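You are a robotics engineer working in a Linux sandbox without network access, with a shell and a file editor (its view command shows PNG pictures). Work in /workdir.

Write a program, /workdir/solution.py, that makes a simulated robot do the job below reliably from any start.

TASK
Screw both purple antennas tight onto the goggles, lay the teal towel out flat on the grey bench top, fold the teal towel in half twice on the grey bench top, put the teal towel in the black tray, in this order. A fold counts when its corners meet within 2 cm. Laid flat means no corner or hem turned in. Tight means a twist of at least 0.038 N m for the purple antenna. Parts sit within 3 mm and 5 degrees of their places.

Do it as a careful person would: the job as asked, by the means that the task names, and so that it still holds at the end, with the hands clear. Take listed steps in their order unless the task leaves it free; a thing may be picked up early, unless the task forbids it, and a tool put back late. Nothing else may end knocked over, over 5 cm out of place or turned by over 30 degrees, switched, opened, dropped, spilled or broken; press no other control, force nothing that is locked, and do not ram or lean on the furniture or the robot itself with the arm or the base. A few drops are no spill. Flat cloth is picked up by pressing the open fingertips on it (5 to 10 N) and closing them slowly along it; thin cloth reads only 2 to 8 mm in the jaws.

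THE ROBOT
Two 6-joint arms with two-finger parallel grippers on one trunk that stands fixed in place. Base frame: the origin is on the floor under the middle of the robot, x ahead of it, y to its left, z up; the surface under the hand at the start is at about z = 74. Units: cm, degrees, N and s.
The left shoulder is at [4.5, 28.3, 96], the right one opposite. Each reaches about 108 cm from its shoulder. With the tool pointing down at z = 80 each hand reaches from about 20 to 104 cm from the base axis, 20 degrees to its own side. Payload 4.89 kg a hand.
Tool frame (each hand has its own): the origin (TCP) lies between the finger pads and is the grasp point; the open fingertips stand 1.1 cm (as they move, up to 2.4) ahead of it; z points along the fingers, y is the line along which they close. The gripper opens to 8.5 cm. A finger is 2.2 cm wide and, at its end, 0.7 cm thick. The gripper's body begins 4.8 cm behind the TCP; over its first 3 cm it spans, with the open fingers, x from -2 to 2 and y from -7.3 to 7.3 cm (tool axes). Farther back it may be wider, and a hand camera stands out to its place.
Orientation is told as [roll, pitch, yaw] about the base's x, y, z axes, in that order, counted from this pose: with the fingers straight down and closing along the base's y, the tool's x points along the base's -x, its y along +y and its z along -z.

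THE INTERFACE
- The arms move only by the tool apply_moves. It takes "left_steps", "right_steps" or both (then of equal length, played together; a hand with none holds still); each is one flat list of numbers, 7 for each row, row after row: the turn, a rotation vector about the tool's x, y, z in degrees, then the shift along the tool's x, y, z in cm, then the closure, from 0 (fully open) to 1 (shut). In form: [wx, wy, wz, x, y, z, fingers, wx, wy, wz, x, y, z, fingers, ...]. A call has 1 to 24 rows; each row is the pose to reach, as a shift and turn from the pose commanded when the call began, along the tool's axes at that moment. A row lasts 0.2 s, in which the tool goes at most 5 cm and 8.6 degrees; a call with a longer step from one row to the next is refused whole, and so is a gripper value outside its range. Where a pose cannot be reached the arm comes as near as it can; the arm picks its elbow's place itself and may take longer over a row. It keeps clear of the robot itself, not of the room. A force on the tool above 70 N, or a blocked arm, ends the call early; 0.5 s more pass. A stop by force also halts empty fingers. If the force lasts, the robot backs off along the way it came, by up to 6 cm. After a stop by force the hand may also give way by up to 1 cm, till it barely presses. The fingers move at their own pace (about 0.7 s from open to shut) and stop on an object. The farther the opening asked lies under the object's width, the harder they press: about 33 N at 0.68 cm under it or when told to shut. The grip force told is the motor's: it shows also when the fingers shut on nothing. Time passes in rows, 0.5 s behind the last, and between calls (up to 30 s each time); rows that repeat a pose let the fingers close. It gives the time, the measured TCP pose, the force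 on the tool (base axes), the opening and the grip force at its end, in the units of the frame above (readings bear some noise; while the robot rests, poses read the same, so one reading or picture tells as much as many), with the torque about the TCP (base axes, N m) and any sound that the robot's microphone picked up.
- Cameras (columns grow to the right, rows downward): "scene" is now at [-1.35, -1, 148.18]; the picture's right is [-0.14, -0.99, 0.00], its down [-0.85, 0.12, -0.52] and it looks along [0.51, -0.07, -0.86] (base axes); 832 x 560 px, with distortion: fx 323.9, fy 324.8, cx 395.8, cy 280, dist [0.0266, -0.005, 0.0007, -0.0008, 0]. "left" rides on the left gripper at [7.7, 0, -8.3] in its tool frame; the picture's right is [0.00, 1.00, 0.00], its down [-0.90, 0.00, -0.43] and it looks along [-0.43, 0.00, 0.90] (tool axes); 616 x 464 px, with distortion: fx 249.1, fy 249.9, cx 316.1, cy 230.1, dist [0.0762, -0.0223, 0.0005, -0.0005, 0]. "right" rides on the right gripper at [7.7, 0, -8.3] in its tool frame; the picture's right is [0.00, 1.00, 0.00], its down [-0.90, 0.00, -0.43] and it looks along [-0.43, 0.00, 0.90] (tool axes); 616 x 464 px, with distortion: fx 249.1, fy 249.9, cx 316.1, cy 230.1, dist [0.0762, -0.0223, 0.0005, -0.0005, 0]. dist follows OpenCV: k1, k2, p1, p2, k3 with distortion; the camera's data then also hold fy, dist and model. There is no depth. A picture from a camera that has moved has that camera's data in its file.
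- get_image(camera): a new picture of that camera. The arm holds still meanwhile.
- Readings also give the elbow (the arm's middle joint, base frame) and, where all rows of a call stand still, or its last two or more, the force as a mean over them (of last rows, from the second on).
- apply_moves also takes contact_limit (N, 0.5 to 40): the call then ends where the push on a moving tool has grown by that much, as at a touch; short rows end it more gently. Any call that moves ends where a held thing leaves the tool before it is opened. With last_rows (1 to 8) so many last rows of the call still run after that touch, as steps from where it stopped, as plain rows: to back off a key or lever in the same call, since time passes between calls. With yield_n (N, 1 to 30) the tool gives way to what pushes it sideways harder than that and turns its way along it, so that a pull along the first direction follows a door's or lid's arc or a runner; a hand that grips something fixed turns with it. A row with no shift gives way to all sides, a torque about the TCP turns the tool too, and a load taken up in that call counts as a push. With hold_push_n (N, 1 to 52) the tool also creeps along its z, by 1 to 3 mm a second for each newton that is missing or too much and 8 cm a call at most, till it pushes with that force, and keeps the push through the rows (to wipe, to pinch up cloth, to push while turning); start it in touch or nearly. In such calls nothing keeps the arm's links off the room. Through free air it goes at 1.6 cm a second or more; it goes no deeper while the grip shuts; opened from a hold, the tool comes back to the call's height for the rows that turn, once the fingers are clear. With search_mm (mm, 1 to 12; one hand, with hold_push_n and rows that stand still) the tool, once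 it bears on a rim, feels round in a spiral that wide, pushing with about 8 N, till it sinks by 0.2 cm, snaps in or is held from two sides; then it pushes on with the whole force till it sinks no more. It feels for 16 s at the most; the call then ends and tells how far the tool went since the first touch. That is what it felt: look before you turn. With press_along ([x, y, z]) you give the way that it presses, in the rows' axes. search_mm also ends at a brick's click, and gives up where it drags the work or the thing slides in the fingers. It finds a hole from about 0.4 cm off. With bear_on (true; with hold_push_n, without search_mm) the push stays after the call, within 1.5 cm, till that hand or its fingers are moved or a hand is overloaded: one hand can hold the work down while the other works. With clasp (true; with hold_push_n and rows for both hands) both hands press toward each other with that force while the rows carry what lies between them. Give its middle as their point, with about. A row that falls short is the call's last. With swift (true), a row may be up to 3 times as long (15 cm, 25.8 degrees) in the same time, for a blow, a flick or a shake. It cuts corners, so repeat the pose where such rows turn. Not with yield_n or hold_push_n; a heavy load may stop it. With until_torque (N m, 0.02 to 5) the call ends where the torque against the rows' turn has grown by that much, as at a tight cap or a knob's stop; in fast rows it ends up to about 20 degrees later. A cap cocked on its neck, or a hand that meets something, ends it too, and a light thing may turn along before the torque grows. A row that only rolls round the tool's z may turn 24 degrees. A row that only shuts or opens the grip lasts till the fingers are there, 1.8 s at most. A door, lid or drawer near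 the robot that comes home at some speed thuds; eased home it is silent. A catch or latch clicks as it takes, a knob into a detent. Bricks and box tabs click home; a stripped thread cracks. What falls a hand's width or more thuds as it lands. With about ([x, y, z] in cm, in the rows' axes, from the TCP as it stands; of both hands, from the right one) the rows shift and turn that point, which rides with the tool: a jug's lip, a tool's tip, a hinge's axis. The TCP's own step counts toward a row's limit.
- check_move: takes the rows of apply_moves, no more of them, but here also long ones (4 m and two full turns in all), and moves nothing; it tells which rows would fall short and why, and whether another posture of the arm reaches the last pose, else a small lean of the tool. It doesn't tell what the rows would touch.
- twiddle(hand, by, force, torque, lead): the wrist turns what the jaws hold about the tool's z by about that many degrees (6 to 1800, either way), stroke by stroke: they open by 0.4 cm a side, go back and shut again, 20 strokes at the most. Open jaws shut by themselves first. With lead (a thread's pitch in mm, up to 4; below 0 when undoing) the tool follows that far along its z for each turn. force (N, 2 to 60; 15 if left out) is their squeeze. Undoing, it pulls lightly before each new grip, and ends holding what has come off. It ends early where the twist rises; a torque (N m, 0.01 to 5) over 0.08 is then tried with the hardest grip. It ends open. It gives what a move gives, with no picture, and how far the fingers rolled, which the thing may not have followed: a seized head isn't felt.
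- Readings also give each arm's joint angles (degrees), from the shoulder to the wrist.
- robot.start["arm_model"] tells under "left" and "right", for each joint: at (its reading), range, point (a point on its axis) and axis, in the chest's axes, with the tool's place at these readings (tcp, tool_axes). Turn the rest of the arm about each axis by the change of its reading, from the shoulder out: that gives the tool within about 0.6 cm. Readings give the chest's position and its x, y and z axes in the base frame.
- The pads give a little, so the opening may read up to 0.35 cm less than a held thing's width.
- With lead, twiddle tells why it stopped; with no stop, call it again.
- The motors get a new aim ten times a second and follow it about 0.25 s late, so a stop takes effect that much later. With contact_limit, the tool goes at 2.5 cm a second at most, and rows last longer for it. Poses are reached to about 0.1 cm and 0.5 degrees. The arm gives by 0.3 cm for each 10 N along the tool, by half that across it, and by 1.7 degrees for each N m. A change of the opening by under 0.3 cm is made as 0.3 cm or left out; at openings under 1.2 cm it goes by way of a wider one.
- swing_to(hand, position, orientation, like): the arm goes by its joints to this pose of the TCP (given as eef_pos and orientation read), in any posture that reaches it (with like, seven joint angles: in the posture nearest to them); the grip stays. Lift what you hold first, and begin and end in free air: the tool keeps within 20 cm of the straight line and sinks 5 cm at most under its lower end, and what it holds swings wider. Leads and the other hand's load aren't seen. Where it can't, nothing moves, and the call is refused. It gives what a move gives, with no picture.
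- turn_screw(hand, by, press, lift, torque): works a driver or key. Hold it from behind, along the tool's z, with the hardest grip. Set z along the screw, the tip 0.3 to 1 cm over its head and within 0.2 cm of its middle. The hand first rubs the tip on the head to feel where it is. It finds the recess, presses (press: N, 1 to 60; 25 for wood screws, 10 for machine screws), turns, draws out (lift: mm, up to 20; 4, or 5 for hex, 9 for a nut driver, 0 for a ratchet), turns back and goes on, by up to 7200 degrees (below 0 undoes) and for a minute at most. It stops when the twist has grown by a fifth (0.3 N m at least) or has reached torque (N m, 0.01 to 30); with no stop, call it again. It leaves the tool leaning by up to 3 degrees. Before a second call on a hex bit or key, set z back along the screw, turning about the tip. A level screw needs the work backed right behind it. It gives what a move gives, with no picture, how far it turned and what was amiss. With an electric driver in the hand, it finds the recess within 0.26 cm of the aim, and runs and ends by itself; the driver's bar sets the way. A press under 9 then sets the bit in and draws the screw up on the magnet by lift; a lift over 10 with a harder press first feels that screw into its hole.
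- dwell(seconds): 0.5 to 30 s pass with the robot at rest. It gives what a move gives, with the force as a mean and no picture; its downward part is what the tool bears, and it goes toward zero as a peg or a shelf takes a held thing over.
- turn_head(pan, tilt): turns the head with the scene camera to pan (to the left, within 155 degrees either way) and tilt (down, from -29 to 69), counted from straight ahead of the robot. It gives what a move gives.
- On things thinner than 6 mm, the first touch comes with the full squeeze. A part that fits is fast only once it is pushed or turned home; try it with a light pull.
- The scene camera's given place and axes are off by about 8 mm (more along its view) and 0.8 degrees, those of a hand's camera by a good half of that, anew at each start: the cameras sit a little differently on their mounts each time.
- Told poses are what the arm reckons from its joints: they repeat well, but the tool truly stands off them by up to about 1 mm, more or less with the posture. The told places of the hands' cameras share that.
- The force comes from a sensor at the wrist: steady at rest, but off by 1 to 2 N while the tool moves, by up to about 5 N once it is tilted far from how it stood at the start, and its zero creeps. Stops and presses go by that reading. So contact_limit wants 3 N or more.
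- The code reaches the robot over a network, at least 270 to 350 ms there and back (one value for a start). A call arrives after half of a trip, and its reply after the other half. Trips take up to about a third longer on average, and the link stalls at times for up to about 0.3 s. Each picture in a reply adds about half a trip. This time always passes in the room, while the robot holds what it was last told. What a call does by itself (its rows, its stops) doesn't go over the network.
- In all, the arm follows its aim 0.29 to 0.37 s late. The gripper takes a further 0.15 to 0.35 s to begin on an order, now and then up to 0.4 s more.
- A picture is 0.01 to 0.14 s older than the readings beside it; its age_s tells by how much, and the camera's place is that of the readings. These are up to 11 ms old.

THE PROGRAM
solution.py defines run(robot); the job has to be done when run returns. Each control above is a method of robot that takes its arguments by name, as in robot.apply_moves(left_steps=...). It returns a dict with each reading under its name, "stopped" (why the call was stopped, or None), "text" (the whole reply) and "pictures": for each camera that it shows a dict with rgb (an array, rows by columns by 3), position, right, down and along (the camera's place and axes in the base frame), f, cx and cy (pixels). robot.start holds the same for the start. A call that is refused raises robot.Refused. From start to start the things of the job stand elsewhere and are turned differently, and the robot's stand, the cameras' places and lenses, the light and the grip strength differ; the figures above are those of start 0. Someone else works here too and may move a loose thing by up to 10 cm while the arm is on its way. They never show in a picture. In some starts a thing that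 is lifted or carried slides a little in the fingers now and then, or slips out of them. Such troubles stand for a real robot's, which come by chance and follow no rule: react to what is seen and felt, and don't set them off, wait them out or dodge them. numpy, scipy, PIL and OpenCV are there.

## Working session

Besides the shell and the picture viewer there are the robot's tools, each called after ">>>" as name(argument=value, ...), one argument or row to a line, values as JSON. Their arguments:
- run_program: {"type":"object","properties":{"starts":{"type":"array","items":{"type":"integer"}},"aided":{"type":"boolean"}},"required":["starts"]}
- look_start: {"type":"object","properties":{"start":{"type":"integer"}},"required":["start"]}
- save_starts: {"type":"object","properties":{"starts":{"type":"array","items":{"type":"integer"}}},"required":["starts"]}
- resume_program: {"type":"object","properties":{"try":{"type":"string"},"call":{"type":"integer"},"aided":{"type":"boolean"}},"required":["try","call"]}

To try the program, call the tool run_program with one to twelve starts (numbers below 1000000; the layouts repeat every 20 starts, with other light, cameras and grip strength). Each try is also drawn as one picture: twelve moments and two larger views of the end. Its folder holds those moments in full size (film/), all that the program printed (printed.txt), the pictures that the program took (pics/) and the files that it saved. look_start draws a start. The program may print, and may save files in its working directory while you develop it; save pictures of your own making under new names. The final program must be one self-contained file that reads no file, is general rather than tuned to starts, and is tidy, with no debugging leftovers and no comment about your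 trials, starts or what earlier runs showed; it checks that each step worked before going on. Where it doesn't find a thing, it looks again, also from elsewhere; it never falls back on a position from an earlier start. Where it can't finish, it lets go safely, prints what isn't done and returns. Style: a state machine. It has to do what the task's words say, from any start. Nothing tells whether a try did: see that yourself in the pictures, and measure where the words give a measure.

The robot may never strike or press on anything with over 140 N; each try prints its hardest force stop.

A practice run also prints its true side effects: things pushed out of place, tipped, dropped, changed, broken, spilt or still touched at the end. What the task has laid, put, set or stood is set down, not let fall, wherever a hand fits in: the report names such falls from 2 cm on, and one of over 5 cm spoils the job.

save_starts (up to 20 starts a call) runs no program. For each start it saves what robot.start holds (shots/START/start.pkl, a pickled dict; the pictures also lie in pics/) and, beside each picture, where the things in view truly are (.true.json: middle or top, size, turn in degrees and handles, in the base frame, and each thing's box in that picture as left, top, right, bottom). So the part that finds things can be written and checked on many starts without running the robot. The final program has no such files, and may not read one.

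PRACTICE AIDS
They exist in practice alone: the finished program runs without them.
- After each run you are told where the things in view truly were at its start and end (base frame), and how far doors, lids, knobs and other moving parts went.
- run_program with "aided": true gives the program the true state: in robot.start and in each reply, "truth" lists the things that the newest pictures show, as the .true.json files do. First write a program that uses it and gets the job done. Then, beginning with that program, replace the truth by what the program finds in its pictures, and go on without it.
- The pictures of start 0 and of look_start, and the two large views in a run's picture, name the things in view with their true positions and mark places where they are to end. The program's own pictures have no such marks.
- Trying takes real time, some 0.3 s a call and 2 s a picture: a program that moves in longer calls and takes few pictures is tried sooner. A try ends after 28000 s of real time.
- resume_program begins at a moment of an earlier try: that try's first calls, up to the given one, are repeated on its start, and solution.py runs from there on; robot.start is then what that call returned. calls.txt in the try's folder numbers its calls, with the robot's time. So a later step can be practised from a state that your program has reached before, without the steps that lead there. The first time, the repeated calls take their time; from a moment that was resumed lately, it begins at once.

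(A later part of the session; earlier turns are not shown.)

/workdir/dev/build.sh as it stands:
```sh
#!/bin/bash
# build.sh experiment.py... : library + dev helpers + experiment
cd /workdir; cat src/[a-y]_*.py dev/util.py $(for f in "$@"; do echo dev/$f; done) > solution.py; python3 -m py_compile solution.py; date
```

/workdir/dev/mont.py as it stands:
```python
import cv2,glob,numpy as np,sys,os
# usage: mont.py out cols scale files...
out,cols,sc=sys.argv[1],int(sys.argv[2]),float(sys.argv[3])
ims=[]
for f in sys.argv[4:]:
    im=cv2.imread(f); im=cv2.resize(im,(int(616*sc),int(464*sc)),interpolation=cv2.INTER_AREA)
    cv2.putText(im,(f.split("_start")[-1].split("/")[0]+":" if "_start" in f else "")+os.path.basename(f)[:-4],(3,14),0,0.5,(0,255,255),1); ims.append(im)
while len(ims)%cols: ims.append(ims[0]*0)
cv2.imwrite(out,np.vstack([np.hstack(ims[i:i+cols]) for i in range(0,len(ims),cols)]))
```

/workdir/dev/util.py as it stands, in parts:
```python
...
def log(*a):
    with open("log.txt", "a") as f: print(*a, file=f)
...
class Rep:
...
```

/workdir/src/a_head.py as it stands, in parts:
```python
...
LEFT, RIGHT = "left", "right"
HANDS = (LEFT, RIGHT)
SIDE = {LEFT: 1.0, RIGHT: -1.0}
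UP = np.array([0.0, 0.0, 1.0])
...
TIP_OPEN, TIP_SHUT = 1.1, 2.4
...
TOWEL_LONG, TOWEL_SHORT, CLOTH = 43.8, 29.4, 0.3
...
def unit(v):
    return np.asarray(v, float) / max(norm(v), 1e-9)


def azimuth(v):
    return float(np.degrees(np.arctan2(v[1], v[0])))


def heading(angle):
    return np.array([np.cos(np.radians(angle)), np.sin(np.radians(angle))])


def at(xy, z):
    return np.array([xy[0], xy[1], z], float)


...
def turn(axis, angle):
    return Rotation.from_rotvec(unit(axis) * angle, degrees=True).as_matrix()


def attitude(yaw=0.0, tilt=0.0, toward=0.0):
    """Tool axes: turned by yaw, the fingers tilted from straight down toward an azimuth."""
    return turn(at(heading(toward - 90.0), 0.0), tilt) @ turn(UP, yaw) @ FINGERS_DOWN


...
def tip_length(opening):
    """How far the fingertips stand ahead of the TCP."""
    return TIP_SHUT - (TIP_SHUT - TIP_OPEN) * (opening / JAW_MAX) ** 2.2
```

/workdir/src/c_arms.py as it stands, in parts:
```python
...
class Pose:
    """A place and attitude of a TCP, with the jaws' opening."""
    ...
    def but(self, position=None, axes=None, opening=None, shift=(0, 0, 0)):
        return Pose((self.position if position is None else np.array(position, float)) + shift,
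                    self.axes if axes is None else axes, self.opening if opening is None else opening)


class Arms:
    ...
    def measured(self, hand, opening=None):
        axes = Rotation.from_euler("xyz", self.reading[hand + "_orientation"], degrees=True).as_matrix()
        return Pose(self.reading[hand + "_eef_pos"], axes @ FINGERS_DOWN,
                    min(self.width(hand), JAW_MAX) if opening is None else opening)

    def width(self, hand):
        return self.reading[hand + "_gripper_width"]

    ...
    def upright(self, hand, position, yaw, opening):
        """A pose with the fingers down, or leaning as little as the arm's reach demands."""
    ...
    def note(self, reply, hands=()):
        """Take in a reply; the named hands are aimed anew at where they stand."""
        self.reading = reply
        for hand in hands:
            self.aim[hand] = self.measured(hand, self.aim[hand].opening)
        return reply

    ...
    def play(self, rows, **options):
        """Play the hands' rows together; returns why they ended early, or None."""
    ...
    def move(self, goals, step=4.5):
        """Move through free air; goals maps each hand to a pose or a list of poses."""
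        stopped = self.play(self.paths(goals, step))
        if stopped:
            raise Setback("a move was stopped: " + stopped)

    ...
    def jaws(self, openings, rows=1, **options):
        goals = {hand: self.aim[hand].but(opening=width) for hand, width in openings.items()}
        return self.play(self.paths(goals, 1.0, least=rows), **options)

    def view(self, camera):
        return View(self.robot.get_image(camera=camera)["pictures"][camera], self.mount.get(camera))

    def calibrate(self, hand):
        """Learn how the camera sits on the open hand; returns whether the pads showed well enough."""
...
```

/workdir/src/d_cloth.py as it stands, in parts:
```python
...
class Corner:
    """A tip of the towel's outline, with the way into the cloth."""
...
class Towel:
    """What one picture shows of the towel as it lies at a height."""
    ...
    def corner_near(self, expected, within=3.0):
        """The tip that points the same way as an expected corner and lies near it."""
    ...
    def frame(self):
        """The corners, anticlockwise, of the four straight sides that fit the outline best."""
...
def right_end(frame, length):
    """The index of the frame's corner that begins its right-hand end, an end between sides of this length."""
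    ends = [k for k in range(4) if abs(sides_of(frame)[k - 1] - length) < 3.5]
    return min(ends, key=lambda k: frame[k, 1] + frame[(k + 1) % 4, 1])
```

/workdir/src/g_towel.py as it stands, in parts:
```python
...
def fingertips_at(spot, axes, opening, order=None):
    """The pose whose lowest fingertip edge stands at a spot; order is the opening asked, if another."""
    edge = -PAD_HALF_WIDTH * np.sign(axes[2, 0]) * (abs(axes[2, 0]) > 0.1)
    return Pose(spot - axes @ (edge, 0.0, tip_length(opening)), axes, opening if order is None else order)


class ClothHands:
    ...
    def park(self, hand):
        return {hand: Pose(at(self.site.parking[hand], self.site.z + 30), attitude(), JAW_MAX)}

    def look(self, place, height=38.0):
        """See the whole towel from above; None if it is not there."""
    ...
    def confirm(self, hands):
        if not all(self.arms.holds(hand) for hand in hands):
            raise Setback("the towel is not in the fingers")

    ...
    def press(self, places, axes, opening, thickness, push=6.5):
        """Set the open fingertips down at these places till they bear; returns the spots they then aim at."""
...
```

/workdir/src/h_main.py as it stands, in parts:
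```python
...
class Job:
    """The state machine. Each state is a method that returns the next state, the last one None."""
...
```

```bash
cd /workdir && sed -n '/def fold_again/,/def stow/p' dev/g_towel_029.py | cut -c1-200 | head -40; grep -l "+ 90" dev/e1[0-9].py dev/e2*.py dev/e[5-9].py; for s in 4 6 13 17 2; do echo "== $s"; grep "STATE\|SEEN\|TAIL\|SETBACK" runs/057_start$s/log.txt | cut -c1-100 | sed 's/STATE //; s/sides//' | tr '\n' '|' | cut -c1-900; echo; done; grep -h "70 N" runs/057_start*/log.txt | cut -c1-30,160-330
```

```text
    def fold_again(self, frame):
        """Turn the right-hand half of the folded towel over onto the other; returns where the four corners meet.

        The left hand holds the two loose corners and rolls over with them, so that they land flat.
        """
        arms, site = self.arms, self.site
        k = right_end(frame, TOWEL_SHORT)
        goal, way = frame[k - 1], unit(frame[k - 1] - frame[k] + frame[(k + 2) % 4] - frame[(k + 1) % 4])
        across = heading(azimuth(way) - 90.0)
        corners = {LEFT: corner_of(frame, k), RIGHT: corner_of(frame, k + 1)}
        yaws = {hand: azimuth(corner.inward) for hand, corner in corners.items()}
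        self.rep = rep = Rep(arms, goal, way, across); rep("START")  # dev
        corner = self.pinch(corners, yaws, 2, 1.0, leans={LEFT: 35.0})[LEFT]
        rep("GRIP")  # dev
        held, crease, inward = arms.aim[LEFT], arms.aim[RIGHT].position[:2], unit(across - way)
        grip = held.axes.T @ (at(corner.tip + 0.4 * corner.inward, site.z + 2.5 + CLOTH) - held.position)
        roll = Rotation.from_matrix(attitude(azimuth(-inward), 55.0, azimuth(inward)) @ held.axes.T).as_rotvec()

        def loose(run, inset, rise, share=1.0):
            axes = Rotation.from_rotvec(share * roll).as_matrix() @ held.axes
            place = corner.tip + run / TOWEL_SHORT * (goal - corner.tip) + inset * across
            return Pose(at(place, site.z + rise) - axes @ grip, axes, 0.0)

        def creased(run, clearance):
            return self.shut_at(RIGHT, crease + run * way - P["slack"] * min(1, run / 14) * across, clearance, yaws[RIGHT])

        e, r = P["arc"], P["rarc"]
        arms.move({LEFT: [loose(2, 0.4, 6, 0.2), loose(6, 0.6, 10.5, 0.45), loose(11, 0.9, 13.3, 0.7),
                          loose(16, 1.3, 13.5 + e, 0.9), loose(21 + 0.5 * e, 1.8, 12 + 0.8 * e), loose(25 + 0.8 * e, 2.2, 8.8 + 0.6 * e)],
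                   RIGHT: [creased(*station) for station in ((2, 5.5), (6, 10), (11, 12.5), (16, 12 + r), (20 + 0.5 * r, 10 + 0.8 * r), (22 + r, 7 + 0.5 * r))]},
                  step=2.5)
        self.confirm(HANDS)
        rep("MID")  # dev
        arms.move({LEFT: loose(25.8, 2.3, 7.3), RIGHT: creased(22.2, 4.0)}, step=2.0)
        self.release([RIGHT])
        arms.move({LEFT: loose(TOWEL_SHORT - 2.3, 2.3, 4.8)}, step=1.5)
        self.confirm([LEFT])
        rep("SET")  # dev
        arms.jaws({LEFT: 7.0}, rows=4)
        arms.move({LEFT: [arms.aim[LEFT].but(shift=at(-3 * inward, rise)) for rise in (3.0, 12.0)]})
dev/e23.py
dev/e24.py
dev/e29.py
dev/e7.py
dev/e8.py
== 4
prepare t 1|spread t 14|SEEN 0  [24.2 22.3 20.  11.8] misfit 4.7 creased 32.6 area 328 []|TAIL [42.9 11. ] 98 75 len 49.9 ([[55.6, 23.0, 74.3], [42.7, 10.7, 74.3], [62.0, 42.1, 74.3], [66.7,|spread t 80|SEEN 0  [53.  25.1 10.8 36.6] misfit 6.7 creased 69.5 area 736 [1.0, 0.5]|spread t 119|SEEN 0  [42.8 28.9 41.2 30. ] misfit 2.7 creased 1.2 area 1228 [1.0]|spread t 157|SEEN 0  [43.4 28.7 40.9 29.9] misfit 1.3 creased 0.0 area 1232 [1.0, 0.47]|fold_once t 162|SEEN  [43.3 14.9 44.2 14.6] misfit 1.3 creased 3.6 area 640|spread t 218|SEEN 0  [43.3 14.9 44.2 14.6] misfit 1.4 creased 3.5 area 640 [1.0, 1.0]|spread t 255|

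== 6
prepare t 1|spread t 10|SEEN 0  [24.4 19.  21.5 12. ] misfit 4.9 creased 44.4 area 318 []|TAIL [46.8 22.1] 132 46 len 44.5 ([[46.4, 22.5, 74.3], [44.6, 32.0, 75.5], [64.2, 61.5, 79.2], [51.3|TAIL [49.6 15.2] 95 76 len 49.9 ([[65.4, 65.5, 76.9], [55.5, 47.7, 74.2], [49.6, 14.9, 74.3], [56.5,|spread t 108|SEEN 0  [27.9 36.5 19.5 54.6] misfit 12.8 creased 50.1 area 748 [1.0]|spread t 145|SEEN 0  [29.1 40.1 28.6 43.6] misfit 2.7 creased 2.0 area 1202 [0.82, 0.53]|spread t 198|SEEN 0  [27.9 43.4 30.  40.7] misfit 2.2 creased 12.8 area 1214 [1.0, 0.8]|spread t 268|

== 13
prepare t 1|spread t 14|SEEN 0  [18.1 18.1 14.1 25.9] misfit 4.2 creased 59.2 area 307 []|TAIL [51.6 12.2] 92 59 len 48.6 ([[39.4, 28.2, 76.4], [51.1, 11.7, 74.3], [54.3, 33.5, 74.8], [64.7,|spread t 82|SEEN 0  [24.5 38.4 17.7 51.5] misfit 13.6 creased 44.3 area 660 [1.0]|spread t 123|SEEN 0  [29.6 40.6 29.3 43.2] misfit 1.7 creased 0.0 area 1232 [1.0, 0.38]|spread t 164|SEEN 0  [41.7 29.4 41.6 28.6] misfit 1.9 creased 0.8 area 1201 [1.0, 0.62]|spread t 205|SEEN 0  [39.7 29.2 43.2 28.3] misfit 2.6 creased 4.9 area 1187 [0.62, 0.47]|TAIL [43.4 13.1] 106 57 len 50.5 ([[58.1, 40.7, 74.3], [64.8, 60.1, 77.2], [51.3, 29.7, 74.3], [42.9|spread t 266|

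== 17
prepare t 1|spread t 14|SEEN 0  [15.8 17.5 14.2 26.6] misfit 2.5 creased 63.2 area 307 []|TAIL [58.6  2.6] 51 95 len 48.8 ([[55.2, 27.9, 74.3], [57.4, 1.7, 76.8], [57.8, 36.7, 74.3], [65.4, |spread t 76|SEEN 0  [24.1 40.1 19.6 52.2] misfit 12.5 creased 37.4 area 737 [1.0, 0.33]|SETBACK a move was stopped: stopped in row 9 (left hand): the held thing left the tool; the commande|recover t 102|spread t 115|SEEN 0  [38.   8.7 41.  16.5] misfit 3.9 creased 42.6 area 471 [0.95]|TAIL [42.8  4.8] 94 76 len 51.0 ([[56.7, 20.2, 74.3], [42.8, 4.4, 74.3], [53.8, 38.6, 74.3], [65.0, |spread t 176|SEEN 0  [19.2 31.7 28.7 52.5] misfit 11.9 creased 31.4 area 707 [1.0, 0.28]|spread t 213|SEEN 0  [43.4 28.  40.7 30.2] misfit 1.6 creased 0.0 area 1221 [1.0, 0.4]|spread t 253|

== 2
prepare t 1|spread t 20|SEEN 0  [25.6 19.3 17.9 12.7] misfit 3.7 creased 54.9 area 304 []|TAIL [57.5 22.5] 69 110 len 44.3 ([[48.9, 31.9, 77.3], [58.4, 23.1, 74.5], [59.0, 48.6, 74.3], [66.2|TAIL [49.  23.6] 93 75 len 45.6 ([[57.1, 38.3, 75.4], [65.3, 65.2, 76.6], [51.8, 32.3, 74.8], [48.8,|spread t 128|SEEN 0  [47.  22.9 23.7 21.5] misfit 3.5 creased 36.8 area 602 []|TAIL [41.2 22.1] 75 41 len 50.3 ([[40.8, 22.0, 74.6], [59.5, 40.9, 74.2], [66.2, 66.9, 77.4], [59.1,|spread t 188|SEEN 0  [52.3 20.4 31.9 28.2] misfit 12.8 creased 48.6 area 701 [1.0, 0.35]|spread t 229|SEEN 0  [43.8 28.5 40.5 30.1] misfit 1.9 creased 2.8 area 1232 [0.6]|spread t 267|

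STOP stopped in row 9 (left haft_eef_pos: [35.31, 59.53, 76.37] | left_orientation: [0.1, 0.1, 100.3] | left_ft_force: [0.1, -0.9, 1.0] | left_torque: [0.04, -0.07, 0.01] | left_gripper_width: 0.35 | l
STOP stopped in row 10 (left hft_eef_pos: [34.92, 44.69, 76.67] | left_orientation: [-0.1, -9.8, 108.5] | left_ft_force: [2.5, 1.1, 1.7] | left_torque: [-0.13, 0.15, 0.02] | left_gripper_width: 0.12 | 
STOP stopped in row 10 (left ht_eef_pos: [34.63, 42.95, 76.55] | left_orientation: [-0.1, -9.9, 105.7] | left_ft_force: [-2.4, -1.7, 8.1] | left_torque: [-0.1, -0.19, -0.05] | left_gripper_width: 0.11 
STOP stopped in row 10 (left hft_eef_pos: [37.69, 32.43, 76.42] | left_orientation: [-0.2, 0.2, -42.4] | left_ft_force: [0.2, -0.1, -0.6] | left_torque: [-0.04, 0.0, 0.01] | left_gripper_width: 0.25 | 
STOP stopped in row 10 (left hft_eef_pos: [38.5, 36.58, 76.5] | left_orientation: [0.0, 0.0, -44.6] | left_ft_force: [2.3, 0.4, 1.7] | left_torque: [-0.07, 0.17, -0.01] | left_gripper_width: 0.29 | lef
```

```bash
cd /workdir && grep -n "SITE\|STATE fold_again\|^SEEN s\|^START" runs/057_start{10,9,16,12}/log.txt | cut -c1-170; grep -n "get_image" runs/057_start10/calls.txt | sed -n 18,30p | cut -c1-100; head -3 runs/057_start10/calls.txt | cut -c1-200; grep -n "70 N" -B3 runs/057_start17/log.txt | cut -c1-900 | head -12
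```

```text
runs/057_start10/log.txt:5:SITE 38.53547376987254 0.023434219575737103 35.03547376987254 [60.45411636  6.33640001]
runs/057_start10/log.txt:36:SEEN sides [15.3 44.3 15.2 43.2] misfit 0.5 creased 0.0 area 663
runs/057_start10/log.txt:37:STATE fold_again t 165
runs/057_start10/log.txt:38:START C(0.3 0.2 0.3) D(-0.4 0.1 1.6) B(-43.0 0.6 1.1) A(-43.5 0.6 0.6) max 43.8 (0.51, 76.1) F 0.2
runs/057_start10/log.txt:75:SEEN sides [22.1 15.9 22.8 16.6] misfit 0.8 creased 12.8 area 361
runs/057_start9/log.txt:5:SITE 37.0 5.0978239328510035 29.590716595952223 [58.98680813  6.34968383]
runs/057_start9/log.txt:36:SEEN sides [15.1 44.3 15.2 43.8] misfit 0.5 creased 0.0 area 664
runs/057_start9/log.txt:37:STATE fold_again t 166
runs/057_start9/log.txt:38:START C(-0.3 -0.2 0.3) D(-0.2 0.1 1.5) B(-42.8 0.0 0.9) A(-44.0 0.4 0.8) max 43.8 (0.52, 76.0) F 0.9
runs/057_start9/log.txt:75:SEEN sides [20.4 15.9 21.6 14.8] misfit 0.8 creased 7.8 area 321
runs/057_start16/log.txt:5:SITE 37.0 -7.339211508663016 25.453811803516487 [46.01946157 -9.01118276]
runs/057_start16/log.txt:38:SEEN sides [15.1 44.3 15.1 43.3] misfit 0.4 creased 0.0 area 659
runs/057_start16/log.txt:39:STATE fold_again t 167
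runs/057_start16/log.txt:40:START C(0.4 0.4 0.3) D(-0.2 0.2 1.6) B(-43.0 0.6 1.0) A(-43.4 0.6 0.4) max 43.8 (0.52, 76.0) F 0.1
runs/057_start16/log.txt:77:SEEN sides [20.4 15.8 22.5 18.8] misfit 0.7 creased 7.9 area 367
runs/057_start12/log.txt:5:SITE 37.0 8.709334377855104 20.301296344541857 [50.08506233 15.44830517]
runs/057_start12/log.txt:42:SEEN sides [15.1 44.2 15.  43.1] misfit 0.4 creased 0.2 area 658
runs/057_start12/log.txt:43:STATE fold_again t 190
runs/057_start12/log.txt:44:START C(0.2 0.4 0.3) D(-0.1 0.2 1.0) B(-42.9 0.3 0.9) A(-43.2 0.1 0.3) max 43.4 (0.51, 76.0) F 0.6
runs/057_start12/log.txt:80:SEEN sides [21.3 15.3 23.5 15.5] misfit 2.1 creased 0.5 area 340
82:82 165.1 s get_image
85:85 172.9 s get_image
94:94 189.3 s get_image
107:107 218.7 s get_image
113:113 236.2 s get_image
119:119 251.3 s get_image
125:125 269.7 s get_image
132:132 286.7 s get_image
138:138 302.5 s get_image
144:144 317.9 s get_image
150:150 333.5 s get_image
156:156 352.2 s get_image
162:162 367.8 s get_image
1 1.3 s dwell
2 2.7 s dwell
3 3.1 s get_image
19-SEEN 0 sides [24.1 40.1 19.6 52.2] misfit 12.5 creased 37.4 area 737 [1.0, 0.33]
20-  press ['0.00 1.0', '0.00 2.6']
21-  press ['-0.28 6.5', '-0.19 7.5']
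22:STOP stopped in row 10 (left hand): the force on the tool passed its limit at 70 N (the readings are from after the stop); the commanded pose is  t: 95.8 | left_eef_pos: [34.63, 42.95, 76.55] | left_orientation: [-0.1, -9.9, 105.7] | left_ft_force: [-2.4, -1.7, 8.1] | left_torque: [-0.1, -0.19, -0.05] | left_gripper_width: 0.11 | left_grasp_force: 29.8 | left_joint angles: [-20.8, 8.6, 0.0, 156.0, 165.6, 99.8, 84.8] | left_elbow: [12.2, 43.58, 138.02] | right_eef_pos: [56.47, 6.37, 76.39] | right_orientation: [0.1, 0.0, 168.6] | right_ft_force: [-0.5, 0.1, -0.5] | right_torque: [-0.02, -0.06, -0.01] | right_gripper_width: 0.53 | right_grasp_force: 4.5 | right_joint angles: [32.7, 43.8, 0.0, 88.0, 131.7, 90.0, -135.8] | right_elbow: [30.39, -25.5, 126.71] | left joints allow a turn about the tool's z of: [260.0, -90.0] | right joints allow a turn about the tool's z of: [310.0, -40.0] |
--
48-SEEN 0 sides [43.4 28.  40.7 30.2] misfit 1.6 creased 0.0 area 1221 [1.0, 0.4]
49-  press ['0.00 2.2', '0.00 4.2']
50-  press ['-0.22 8.7', '-0.11 5.6']
51:STOP stopped in row 10 (left hand): the force on the tool passed its limit at 70 N (the readings are from after the stop); the commanded pose is  t: 230.5 | left_eef_pos: [37.69, 32.43, 76.42] | left_orientation: [-0.2, 0.2, -42.4] | left_ft_force: [0.2, -0.1, -0.6] | left_torque: [-0.04, 0.0, 0.01] | left_gripper_width: 0.25 | left_grasp_force: 29.6 | left_joint angles: [-7.0, 10.6, 0.0, 150.7, 160.9, 90.0, -49.4] | left_elbow: [13.78, 42.3, 137.82] | right_eef_pos: [41.63, -9.35, 76.38] | right_orientation: [0.0, 0.0, 50.1] | right_ft_force: [-4.1, -1.3, 7.1] | right_torque: [-0.1, -0.01, -0.03] | right_gripper_width: 0.53 | right_grasp_force: 3.9 | right_joint angles: [26.4, 24.0, 0.0, 126.7, 150.8, 90.0, -23.7] | right_elbow: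 [21.19, -33.69, 134.79] | left joints allow a turn about the tool's z of: [120.0, -220.0] | right joints allow a turn about the tool's z of: [190.0, -150.0] 
```

```bash
cd /workdir && cat > dev/f4.py <<'E'
def setup(robot, near, right, front):
    job = Job(robot); A, site = job.arms, job.site
    site.near, site.right, site.front = near, right, front; site.parking[RIGHT] = (45.0, min(-28.0, right - 35.0))
    A.calibrate(LEFT)
    return job, A, site, job.cloth
class Rep3(Rep):
    pass
def hem_pinch(W, hand, hem, inward, yaw, depth, tilt=6.0, fixed=1.0, push=6.0):
    """closing along inward; the inner finger lands depth inside the hem"""
    arms = W.arms; opening = depth + 1.0
    axes = attitude(yaw, tilt, azimuth(inward)); rise = np.sin(np.radians(tilt))
    spot = W.press({hand: hem + (depth - opening / 2) * inward}, {hand: axes}, opening, (opening / 2 + 0.35) * rise, push)[hand]
    for _ in range(4):
        widths = [*np.arange(arms.width(hand) - 0.4, 1.4, -0.4), *[0.0] * 5]
        befores = [arms.width(hand)] + widths
        rolls = [0.1 * (-1) ** k for k in range(len(widths) - 1)] + [0.0]
        rows = [fingertips_at(spot + at(fixed * (opening - max(b, 1.0)) / 2 * inward, 0.15 * (w == 0)), axes @ turn(UP, r), b, w) for b, w, r in zip(befores, widths, rolls)]
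        if not arms.play({hand: rows}): break
    for _ in range(3):
        if not arms.play({hand: [arms.aim[hand].but(shift=r * UP, opening=0.0) for r in (1.0, 2.5)]}): break
    arms.note(arms.reading, [hand])
def tipsof(A, hand):
    p = A.measured(hand); return p.position + TIP_SHUT * p.axes[:, 2]
def classic(W, towel, P, left_first=True):
    arms, site = W.arms, W.site; frame = towel.frame(); k = right_end(frame, TOWEL_LONG)
    # frame[k] near right, k+1 far right, k+2 far left, k-1 near left
    goal, corner, crease = (frame[k], frame[k - 1], frame[(k + 2) % 4]) if left_first else (frame[k - 1], frame[k], frame[(k + 1) % 4])
    way, across = unit(goal - corner), unit(crease - corner)
    rep = W.rep = Rep(arms, goal, way, across); rep("START")
    yaw = azimuth(across)
    hem_pinch(W, LEFT, corner + P["inset"] * across, way, yaw, P["depth"], P["tilt"], P["fixed"])
    t = tipsof(arms, LEFT); rep("GRIP"); log("   tips %.1f %.1f %.1f w %.2f" % ((t[:2] - goal) @ way, (t[:2] - goal) @ across, t[2] - 74, arms.width(LEFT)))
    arms.view(LEFT); W.confirm([LEFT])
    def pose(run, rise, lean):
        return fingertips_at(at(goal + run * way + P["inset"] * across, site.z + rise), attitude(yaw, lean, azimuth(-way)), 0.0)
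    L = P["lean"]
    arms.move({LEFT: [pose(-38, 8, -15), pose(-30, 14, -10), pose(-21, 16.5, 0.3 * L), pose(-13, 14, 0.7 * L), pose(-8, 9.5, L)]}, step=3.0)
    rep("UNDER"); arms.view(LEFT); arms.view("scene"); W.confirm([LEFT])
    e, low = P["end"], P["low"]
    arms.move({LEFT: [pose(e - 3, low + 3.5, L), pose(e - 0.5, low + 1, L), pose(e, low, L)]}, step=1.5)
    rep("LAID"); arms.view(LEFT)
    arms.jaws({LEFT: P["open"]}, rows=4); rep("OPEN"); arms.view(LEFT)
    a = arms.aim[LEFT]; arms.move({LEFT: [a.but(shift=at(P["off"] * way, 2.0)), a.but(shift=at(P["off"] * way, 12.0))]}, step=2.0)
    rep("FOLD2"); arms.view(LEFT)
    return goal, way, across
E
cat > dev/e44.py <<'E'
def run(robot):
    job, A, site, W = setup(robot, 38.5, 0.0, 35.0)
    t = W.look(np.array([56.0, 22.0]))
    P = dict(inset=5.0, depth=4.0, tilt=6.0, fixed=1.0, lean=35, end=-3.0, low=2.0, open=5.0, off=4.0)
    try: classic(W, t, P)
    except Setback as e: log("SETBACK", e)
    A.move({LEFT: A.upright(LEFT, at(np.array([50.0, 10.0]), 98), 0, 8.5)}); A.view(LEFT)
E
dev/build.sh f4.py e44.py
```

```text
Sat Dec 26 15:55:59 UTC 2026
```

>>> resume_program(
  try="057_start10",
  call=82,
  aided=true,
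)

```text
start 10: the program ran to its end; ended at 202 s after 23 calls; force stops 0; side effects: none; picture: runs/058_start10/film.png
truly, at the start (base frame, cm): video goggles middle [47.6, -18.3, 76.6], turned -73.0 degrees; purple antenna middle [70.5, -28.8, 74.8], turned 92.0 degrees; purple antenna middle [62.9, -32.0, 74.8], turned -2.0 degrees; teal towel middle [59.3, 8.0, 76.6], its own corners [[56.9, 11.1, 74.3], [52.6, -2.2, 74.7], [64.9, 13.5, 74.4], [52.4, 19.3, 74.3]], 25% lying open; grey bench top top [69.9, 21.0, 74.0], turned -90.0 degrees; black tray top [53.9, -46.8, 74.4], turned -90.0 degrees; antenna holder middle [63.9, -24.0, 74.9], turned -90.0 degrees; black tray middle [53.9, -46.8, 75.7], turned -90.0 degrees
truly, at the end (base frame, cm): video goggles middle [47.6, -18.3, 76.6], turned -73.0 degrees; purple antenna middle [70.5, -28.8, 74.8], turned 92.0 degrees; purple antenna middle [62.9, -32.0, 74.8], turned -2.0 degrees; teal towel middle [53.8, 10.9, 75.4], its own corners [[47.1, -0.3, 74.4], [47.1, 0.2, 75.0], [47.3, -0.3, 75.4], [48.2, 1.8, 77.1]], 27% lying open; grey bench top top [69.9, 21.0, 74.0], turned -90.0 degrees; black tray top [53.9, -46.8, 74.4], turned -90.0 degrees; black tray middle [53.9, -46.8, 75.7], turned -90.0 degrees; antenna holder middle [63.9, -24.0, 74.9], turned -90.0 degrees
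```

```bash
cd /workdir && d=$(ls -d runs/*/ | tail -1) && echo $d && cut -c1-150 $d/log.txt && python3 dev/mont.py /tmp/m.png 4 0.62 $(ls $d/pics/*.png | tail -8)
```

```text
runs/058_start10/
mount left [ 0.76  0.01 -1.24  0.09  0.03  0.4 ] 0.55
LOOK [54.8 22. ] ([[47.1, 0.4, 74.6], [47.1, 0.9, 75.1], [47.7, 43.5, 75.6], [47.9, 44.2, 74.3]], 0.51, 76.1)
START C(0.3 0.6 0.6) D(-0.2 0.6 1.1) B(-42.8 1.8 1.6) A(-43.5 2.0 0.3) max 43.8 (0.51, 76.1) F 0.5
  press ['0.30 3.3']
  press ['0.16 4.7']
GRIP C(0.0 0.5 0.6) D(-0.5 0.6 1.1) B(-39.4 2.5 5.7) A(-41.2 2.9 3.4) max 41.2 (0.48, 79.7) F 0.4
   tips -40.1 6.6 3.0 w 0.60
UNDER C(0.0 0.5 0.6) D(-0.4 0.6 1.1) B(-5.5 1.3 11.0) A(-9.0 1.6 10.3) max 9.1 (0.27, 85.7) F 2.3
LAID C(0.1 0.5 0.6) D(-0.4 0.5 1.1) B(-0.4 1.1 3.5) A(-4.2 1.8 3.2) max 4.5 (0.26, 79.0) F 1.7
OPEN C(0.9 0.6 0.6) D(0.4 0.6 1.1) B(0.8 0.8 2.1) A(-1.4 1.6 3.3) max 2.5 (0.27, 80.3) F 3.1
FOLD2 C(1.0 0.6 0.4) D(0.5 0.6 1.0) B(1.0 0.8 1.4) A(-1.1 1.7 3.1) max 2.4 (0.27, 79.2) F 2.7
```

View /tmp/m.png

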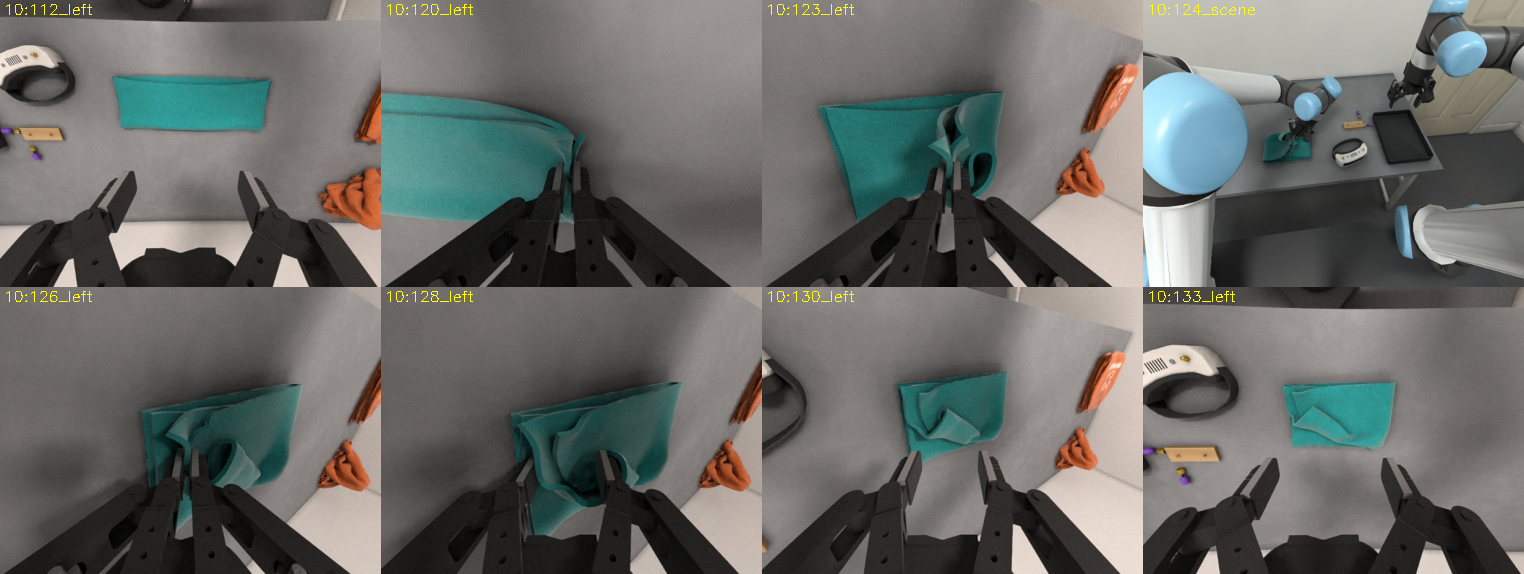

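```bash
cd /workdir && python3 - <<'E'
s=open('dev/f4.py').read()
a=s.index('    arms.jaws({LEFT: P["open"]}'); b=s.index('    rep("FOLD2")')
s=s[:a]+'''    w = P["open"]
    def inner(run, rise, lean, width):
        axes = attitude(yaw, lean, azimuth(-way)); side = np.sign(axes[:2, 1] @ -way)
        tip = at(goal + run * way + P["inset"] * across, site.z + rise)
        return Pose(tip - axes @ (0.0, side * width / 2, tip_length(width)), axes, width)
    rows = [inner(e + 0.1, low + 0.3, L, 0.6).but(opening=1.5)] * 2 + [inner(e + 0.2, low + 0.3 + 0.1 * k, L * (1 - k / 5), 0.6 + k * (w - 0.6) / 5).but(opening=min(w, 1.5 + k * 0.8)) for k in range(1, 6)]
    arms.play({LEFT: rows}); rep("OPEN"); arms.view(LEFT)
    arms.move({LEFT: [inner(e + 1.5, P["brush"], 0, w), inner(P["off"], P["brush"], 0, w)]}, step=1.0); rep("BRUSH")
    arms.move({LEFT: inner(P["off"], 12, 0, w)})
'''+s[b:]
open('dev/f4.py','w').write(s)
E
sed -i 's/P = dict.*/P = dict(inset=6.5, depth=4.0, tilt=6.0, fixed=1.0, lean=30, end=-3.5, low=2.0, open=3.5, off=2.5, brush=1.8)/' dev/e44.py; dev/build.sh f4.py e44.py; cat > dev/r.sh <<'E'
cd /workdir; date; d=$(ls -d runs/*/ | tail -1); echo $d; grep -v "^mount\|^LOOK" $d/log.txt | sed 's/ (0\.[0-9]*, /  top /' | cut -c1-130; python3 dev/mont.py /tmp/m.png 4 0.62 $(ls $d/pics/*.png | tail -${1:-8})
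E
chmod +x dev/r.sh
```

```text
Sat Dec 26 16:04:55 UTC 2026
```

>>> resume_program(
  try="057_start10",
  call=82,
  aided=true,
)

```text
start 10: the program ran to its end; ended at 203 s after 24 calls; force stops 0; side effects: none; picture: runs/059_start10/film.png
truly, at the start (base frame, cm): video goggles middle [47.6, -18.3, 76.6], turned -73.0 degrees; purple antenna middle [70.5, -28.8, 74.8], turned 92.0 degrees; purple antenna middle [62.9, -32.0, 74.8], turned -2.0 degrees; teal towel middle [59.3, 8.0, 76.6], its own corners [[56.9, 11.1, 74.3], [52.6, -2.2, 74.7], [64.9, 13.5, 74.4], [52.4, 19.3, 74.3]], 25% lying open; grey bench top top [69.9, 21.0, 74.0], turned -90.0 degrees; black tray top [53.9, -46.8, 74.4], turned -90.0 degrees; antenna holder middle [63.9, -24.0, 74.9], turned -90.0 degrees; black tray middle [53.9, -46.8, 75.7], turned -90.0 degrees
truly, at the end (base frame, cm): video goggles middle [47.6, -18.3, 76.6], turned -73.0 degrees; purple antenna middle [70.5, -28.8, 74.8], turned 92.0 degrees; purple antenna middle [62.9, -32.0, 74.8], turned -2.0 degrees; teal towel middle [54.0, 12.0, 75.3], its own corners [[47.0, 0.5, 74.5], [47.1, 1.0, 75.0], [47.0, 2.1, 75.4], [47.1, 4.2, 76.8]], 27% lying open; grey bench top top [69.9, 21.0, 74.0], turned -90.0 degrees; black tray top [53.9, -46.8, 74.4], turned -90.0 degrees; black tray middle [53.9, -46.8, 75.7], turned -90.0 degrees; antenna holder middle [63.9, -24.0, 74.9], turned -90.0 degrees
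```

```bash
/workdir/dev/r.sh
```

```text
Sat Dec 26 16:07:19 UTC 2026
runs/059_start10/
START C(0.4 0.7 0.6) D(-0.1 0.7 1.1) B(-42.7 1.7 1.6) A(-43.4 1.9 0.3) max 43.8  top 76.1) F 0.7
  press ['0.30 3.4']
  press ['0.17 4.8']
GRIP C(0.2 0.6 0.6) D(-0.3 0.7 1.1) B(-41.4 2.0 4.3) A(-42.5 3.6 3.1) max 42.7  top 79.0) F 0.4
   tips -40.1 7.9 3.0 w 0.47
UNDER C(0.2 0.6 0.6) D(-0.3 0.7 1.1) B(-7.5 0.6 10.4) A(-8.6 1.0 10.1) max 8.8  top 86.5) F 2.0
LAID C(0.2 0.6 0.6) D(-0.2 0.6 1.1) B(-1.9 0.7 2.5) A(-3.5 0.9 3.3) max 3.7  top 78.9) F 1.5
OPEN C(0.3 0.6 0.6) D(-0.2 0.6 1.1) B(-1.5 0.6 1.5) A(-3.5 0.7 2.7) max 3.8  top 79.7) F 0.2
BRUSH C(0.3 0.6 0.5) D(-0.2 0.7 1.0) B(-1.3 0.6 1.4) A(-3.4 0.7 2.8) max 3.7  top 78.5) F 0.3
FOLD2 C(0.3 0.6 0.5) D(-0.2 0.7 1.0) B(-1.3 0.6 1.4) A(-3.4 0.7 2.8) max 3.7  top 78.5) F 0.2
```

View /tmp/m.png

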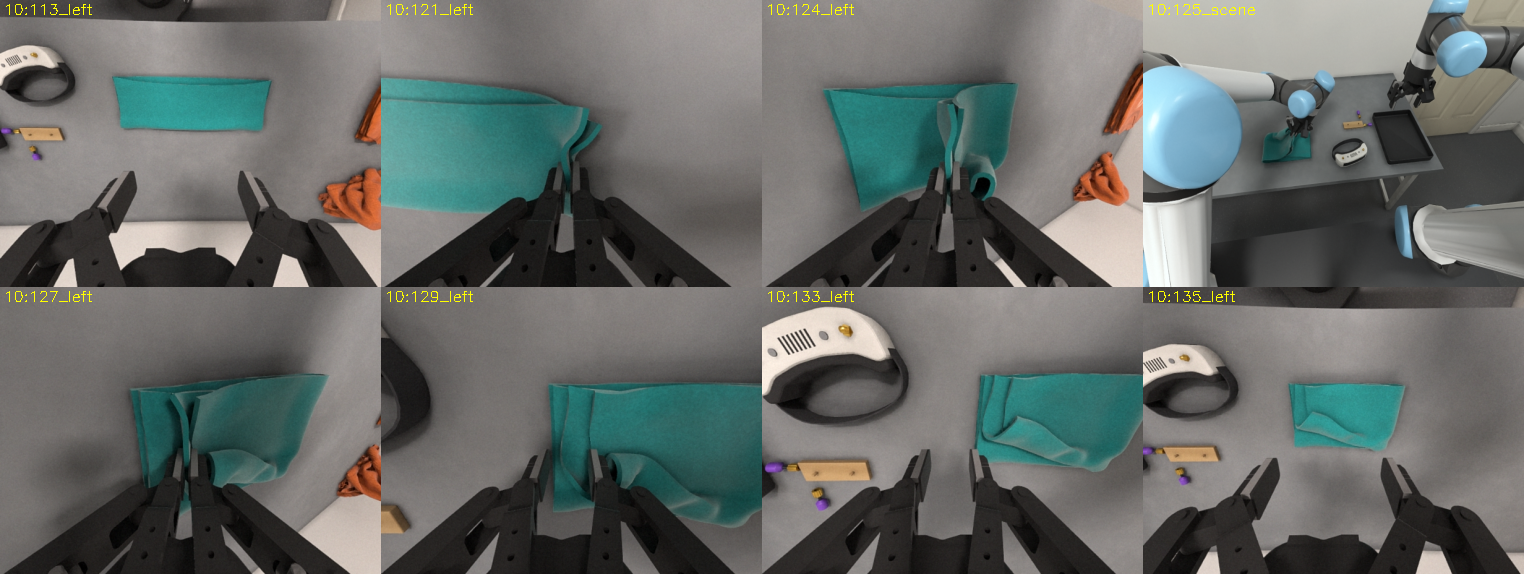

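```bash
cd /workdir && cat >> dev/f4.py <<'E'
def classic2(W, towel, P):
    arms, site = W.arms, W.site; frame = towel.frame(); k = right_end(frame, TOWEL_LONG)
    goal, corner, crease = frame[k - 1], frame[k], frame[(k + 1) % 4]
    way = unit(goal - corner); across = heading(azimuth(way) - 90)
    rep = W.rep = Rep(arms, goal, way, across); rep("START")
    yaws = {LEFT: azimuth(across), RIGHT: azimuth(across) + 180 - P.get("skew", 0)}
    inset = {LEFT: P["inset"], RIGHT: (crease - corner) @ across - P["rinset"]}
    depth, tilt = P["depth"], P["tilt"]; opening = depth + 1.0; rise = np.sin(np.radians(tilt))
    def ax(h, lean): return turn(at(way, 0), -SIDE[h] * P["splay"]) @ attitude(yaws[h], lean, azimuth(-way))
    hem = {h: corner + inset[h] * across + way * inset[h] / 14.7 * ((crease - corner) @ way) for h in HANDS}
    axes = {h: ax(h, -tilt) for h in HANDS}
    arms.move({h: fingertips_at(at(hem[h] + (-SIDE[h] * 8) * across, site.z + 18), axes[h], opening) for h in HANDS})
    spots = W.press({h: hem[h] + (depth - opening / 2) * way for h in HANDS}, axes, opening, (opening / 2 + 0.35) * rise, P["push"])
    for _ in range(4):
        w0 = max(map(arms.width, HANDS)); widths = [*np.arange(w0 - 0.4, 1.4, -0.4), *[0.0] * 5]
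        rolls = [0.1 * (-1) ** k for k in range(len(widths) - 1)] + [0.0]
        if not arms.play({h: [fingertips_at(spots[h] + at(P["fixed"] * (opening - max(b, 1.0)) / 2 * way, 0.15 * (w == 0)), axes[h] @ turn(UP, r), b, w) for b, w, r in zip([w0] + widths, widths, rolls)] for h in HANDS}): break
    for _ in range(3):
        if not arms.play({h: [arms.aim[h].but(shift=r * UP, opening=0.0) for r in (1.0, 2.5)] for h in HANDS}): break
    arms.note(arms.reading, HANDS)
    t = tipsof(arms, LEFT); rep("GRIP"); log("   tips %.1f %.1f %.1f w %.2f %.2f" % ((t[:2] - goal) @ way, (t[:2] - goal) @ across, t[2] - 74, arms.width(LEFT), arms.width(RIGHT)))
    arms.view(LEFT); W.confirm(HANDS)
    def poses(stations, origin):
        return {h: [fingertips_at(at(origin + run * way + (inset[h] + SIDE[h] * 0.15) * across, site.z + up), ax(h, lean), 0.0) for run, up, lean in stations] for h in HANDS}
    L = P["lean"]; D = P["drag"]; goal = goal - D * way
    arms.move(poses([(-26, 9, -15), (-30, 15, -15), (-21, 16.5, 0.3 * L), (-13, 14, 0.7 * L), (-9, 10, L)], goal), step=3.0)
    tip = Towel(arms.view(LEFT), site.z + 2 * CLOTH).corner_near(Corner(goal, across - way), 8.0).tip; log("   tip", (tip - goal).round(1)); rep.o = goal = tip
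    rep("UNDER"); arms.view("scene"); W.confirm(HANDS)
    e, low = P["end"], P["low"]
    arms.move(poses([(e - 3, low + 3.5, L), (e - 0.5, low + 1, L), (e, low, L)], goal), step=1.5)
    rep("LAID"); arms.view(LEFT)
    w = P["open"]
    def inner(h, run, up, lean, width, order=None):
        a = ax(h, lean); side = np.sign(a[:2, 1] @ -way)
        p = fingertips_at(at(goal + run * way + inset[h] * across, site.z + up), a, width, order)
        return p.but(shift=-side * width / 2 * a[:, 1])
    arms.play({h: [inner(h, e + 0.1, low + 0.3, L, 0.6, 1.5)] * 2 + [inner(h, e + 0.2, low + 0.3 + 0.1 * k, L * (1 - k / 5), 0.6 + k * (w - 0.6) / 5, min(w, 1.5 + k * 0.8)) for k in range(1, 6)] for h in HANDS})
    rep("OPEN"); arms.view(LEFT)
    arms.move({h: [inner(h, e + 1.5, P["brush"], 0, w), inner(h, P["off"], P["brush"], 0, w)] for h in HANDS}, step=1.0); rep("BRUSH")
    arms.move({h: inner(h, P["off"], 12, 0, w).but(shift=at(-SIDE[h] * 6 * across, 0)) for h in HANDS})
    rep("FOLD2"); arms.view(LEFT); arms.move(W.park(RIGHT))
    return goal, way, across
E
cat > dev/e44.py <<'E'
def run(robot):
    job, A, site, W = setup(robot, 38.5, 0.0, 35.0)
    t = W.look(np.array([56.0, 22.0]))
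    P = dict(inset=2.2, rinset=2.0, splay=13, depth=3.6, tilt=6.0, fixed=1.0, push=6.0, lean=25, end=-2.5, low=2.0, open=3.5, off=2.0, brush=1.6, drag=19)
    try: g, _, _ = classic2(W, t, P)
    except Setback as e: log("SETBACK", e); g = np.array([48, 25.0])
    A.move({LEFT: A.upright(LEFT, at(g + (3, -8), 96), 0, 8.5)}); A.view(LEFT)
E
dev/build.sh f4.py e44.py
```

```text
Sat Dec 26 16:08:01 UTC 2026
```

>>> resume_program(
  try="057_start10",
  call=82,
  aided=true,
)

```text
start 10: the program crashed; ended at 199 s after 18 calls; force stops 0; side effects: pit towel is still touched; picture: runs/060_start10/film.png
truly, at the start (base frame, cm): video goggles middle [47.6, -18.3, 76.6], turned -73.0 degrees; purple antenna middle [70.5, -28.8, 74.8], turned 92.0 degrees; purple antenna middle [62.9, -32.0, 74.8], turned -2.0 degrees; teal towel middle [59.3, 8.0, 76.6], its own corners [[56.9, 11.1, 74.3], [52.6, -2.2, 74.7], [64.9, 13.5, 74.4], [52.4, 19.3, 74.3]], 25% lying open; grey bench top top [69.9, 21.0, 74.0], turned -90.0 degrees; black tray top [53.9, -46.8, 74.4], turned -90.0 degrees; antenna holder middle [63.9, -24.0, 74.9], turned -90.0 degrees; black tray middle [53.9, -46.8, 75.7], turned -90.0 degrees
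truly, at the end (base frame, cm): video goggles middle [47.6, -18.3, 76.6], turned -73.0 degrees; purple antenna middle [70.5, -28.8, 74.8], turned 92.0 degrees; purple antenna middle [62.9, -32.0, 74.8], turned -2.0 degrees; teal towel middle [54.0, 15.9, 76.1], its own corners [[53.0, 9.2, 77.1], [55.2, 22.3, 77.7], [45.7, 29.0, 75.6], [45.8, 29.6, 74.3]], 30% lying open; black tray top [53.9, -46.8, 74.4], turned -90.0 degrees; antenna holder middle [63.9, -24.0, 74.9], turned -90.0 degrees
Traceback (most recent call last):
  File "solution.py", line 1820, in run
    A.move({LEFT: A.upright(LEFT, at(g + (3, -8), 96), 0, 8.5)}); A.view(LEFT)
    ~~~~~~^^^^^^^^^^^^^^^^^^^^^^^^^^^^^^^^^^^^^^^^^^^^^^^^^^^^^^
  File "solution.py", line 407, in move
    raise Setback("a move was stopped: " + stopped)
<run_path>.Setback: a move was stopped: the arm fell short
```

```bash
/workdir/dev/r.sh
```

```text
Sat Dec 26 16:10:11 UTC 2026
runs/060_start10/
START C(0.3 0.2 0.3) D(-0.4 0.0 1.6) B(-43.0 0.6 1.1) A(-43.5 0.7 0.6) max 43.8  top 76.1) F 0.9
  press ['0.28 3.3', '0.28 4.7']
  press ['0.14 7.3', '0.21 4.7']
GRIP C(0.1 0.1 0.3) D(-0.6 0.1 1.6) B(-40.8 0.8 4.2) A(-41.0 1.4 3.9) max 41.1  top 78.8) F 4.9
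   tips -40.0 3.3 3.0 w 1.09 0.39
   tip [-0.8  4.5]
UNDER C(0.1 -0.6 0.3) D(-0.5 -0.7 1.6) B(-13.2 1.6 11.7) A(-13.5 2.3 11.6) max 13.9  top 85.8) F 4.8
STOP the arm fell short t: 196.2 | left_eef_pos: [49.71, 17.97, 85.78] | left_orientation: [-25.1, -12.9, -1.6] | left_ft_force: [
SETBACK a move was stopped: the arm fell short
STOP the arm fell short t: 198.4 | left_eef_pos: [50.37, 17.42, 91.21] | left_orientation: [-11.9, -5.8, -1.6] | left_ft_force: [0
```

View /tmp/m.png

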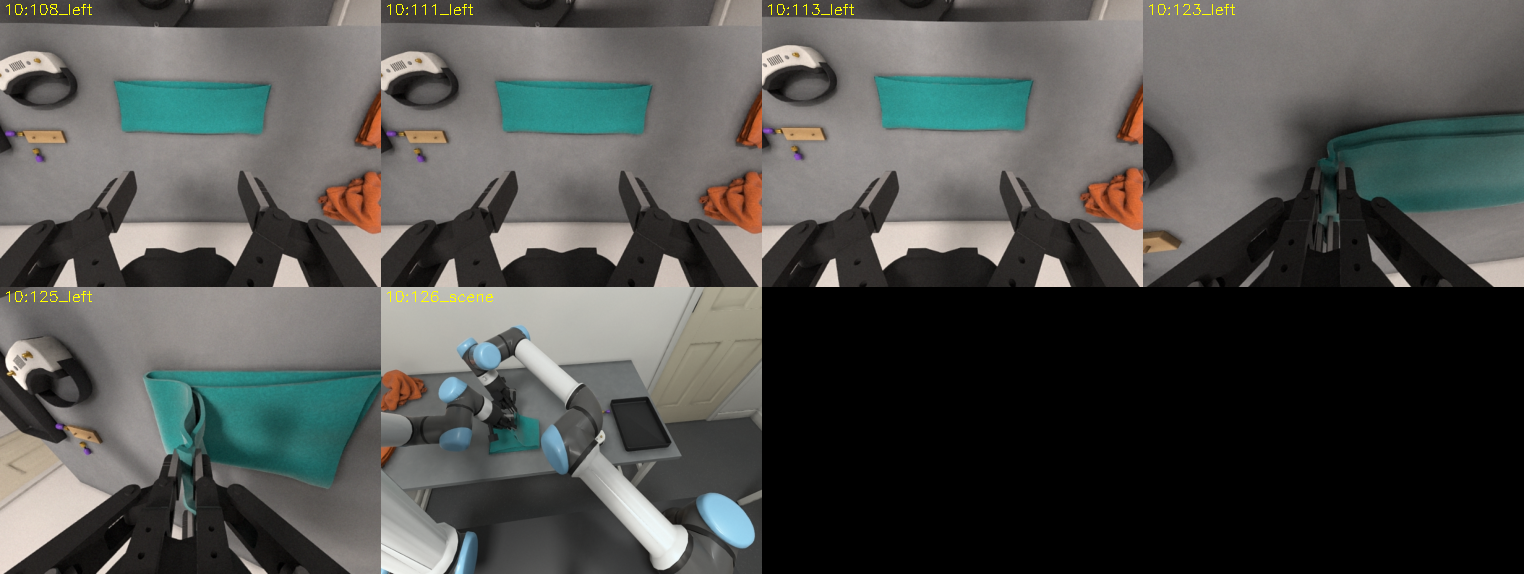

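```bash
cd /workdir && python3 - <<'E'
s=open('dev/f4.py').read()
s=s.replace('-SIDE[h] * P["splay"])','-SIDE[h] * P["splay"][h])')
s=s.replace("poses([(-26, 9, -15), (-30, 15, -15), (-21,","poses([(-27, 9, -10), (-35, 15, -15), (-23,")
open('dev/f4.py','w').write(s)
E
sed -i 's/P = dict.*/P = dict(inset=2.0, rinset=2.0, splay={LEFT: 20, RIGHT: 6}, depth=3.6, tilt=6.0, fixed=1.0, push=6.0, lean=0, end=-2.5, low=1.6, open=3.5, off=2.0, brush=1.6, drag=21)/' dev/e44.py; dev/build.sh f4.py e44.py
```

```text
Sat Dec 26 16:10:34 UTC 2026
```

>>> resume_program(
  try="057_start10",
  call=82,
  aided=true,
)

```text
start 10: the program ran to its end; ended at 216 s after 26 calls; force stops 0; side effects: none; picture: runs/061_start10/film.png
truly, at the start (base frame, cm): video goggles middle [47.6, -18.3, 76.6], turned -73.0 degrees; purple antenna middle [70.5, -28.8, 74.8], turned 92.0 degrees; purple antenna middle [62.9, -32.0, 74.8], turned -2.0 degrees; teal towel middle [59.3, 8.0, 76.6], its own corners [[56.9, 11.1, 74.3], [52.6, -2.2, 74.7], [64.9, 13.5, 74.4], [52.4, 19.3, 74.3]], 25% lying open; grey bench top top [69.9, 21.0, 74.0], turned -90.0 degrees; black tray top [53.9, -46.8, 74.4], turned -90.0 degrees; antenna holder middle [63.9, -24.0, 74.9], turned -90.0 degrees; black tray middle [53.9, -46.8, 75.7], turned -90.0 degrees
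truly, at the end (base frame, cm): video goggles middle [47.6, -18.3, 76.6], turned -73.0 degrees; purple antenna middle [70.5, -28.8, 74.8], turned 92.0 degrees; purple antenna middle [62.9, -32.0, 74.8], turned -2.0 degrees; teal towel middle [52.3, 16.7, 75.3], its own corners [[46.6, 28.0, 76.7], [46.6, 28.4, 76.2], [45.3, 26.6, 75.3], [45.3, 27.1, 74.3]], 26% lying open; grey bench top top [69.9, 21.0, 74.0], turned -90.0 degrees; black tray top [53.9, -46.8, 74.4], turned -90.0 degrees; black tray middle [53.9, -46.8, 75.7], turned -90.0 degrees; antenna holder middle [63.9, -24.0, 74.9], turned -90.0 degrees
```

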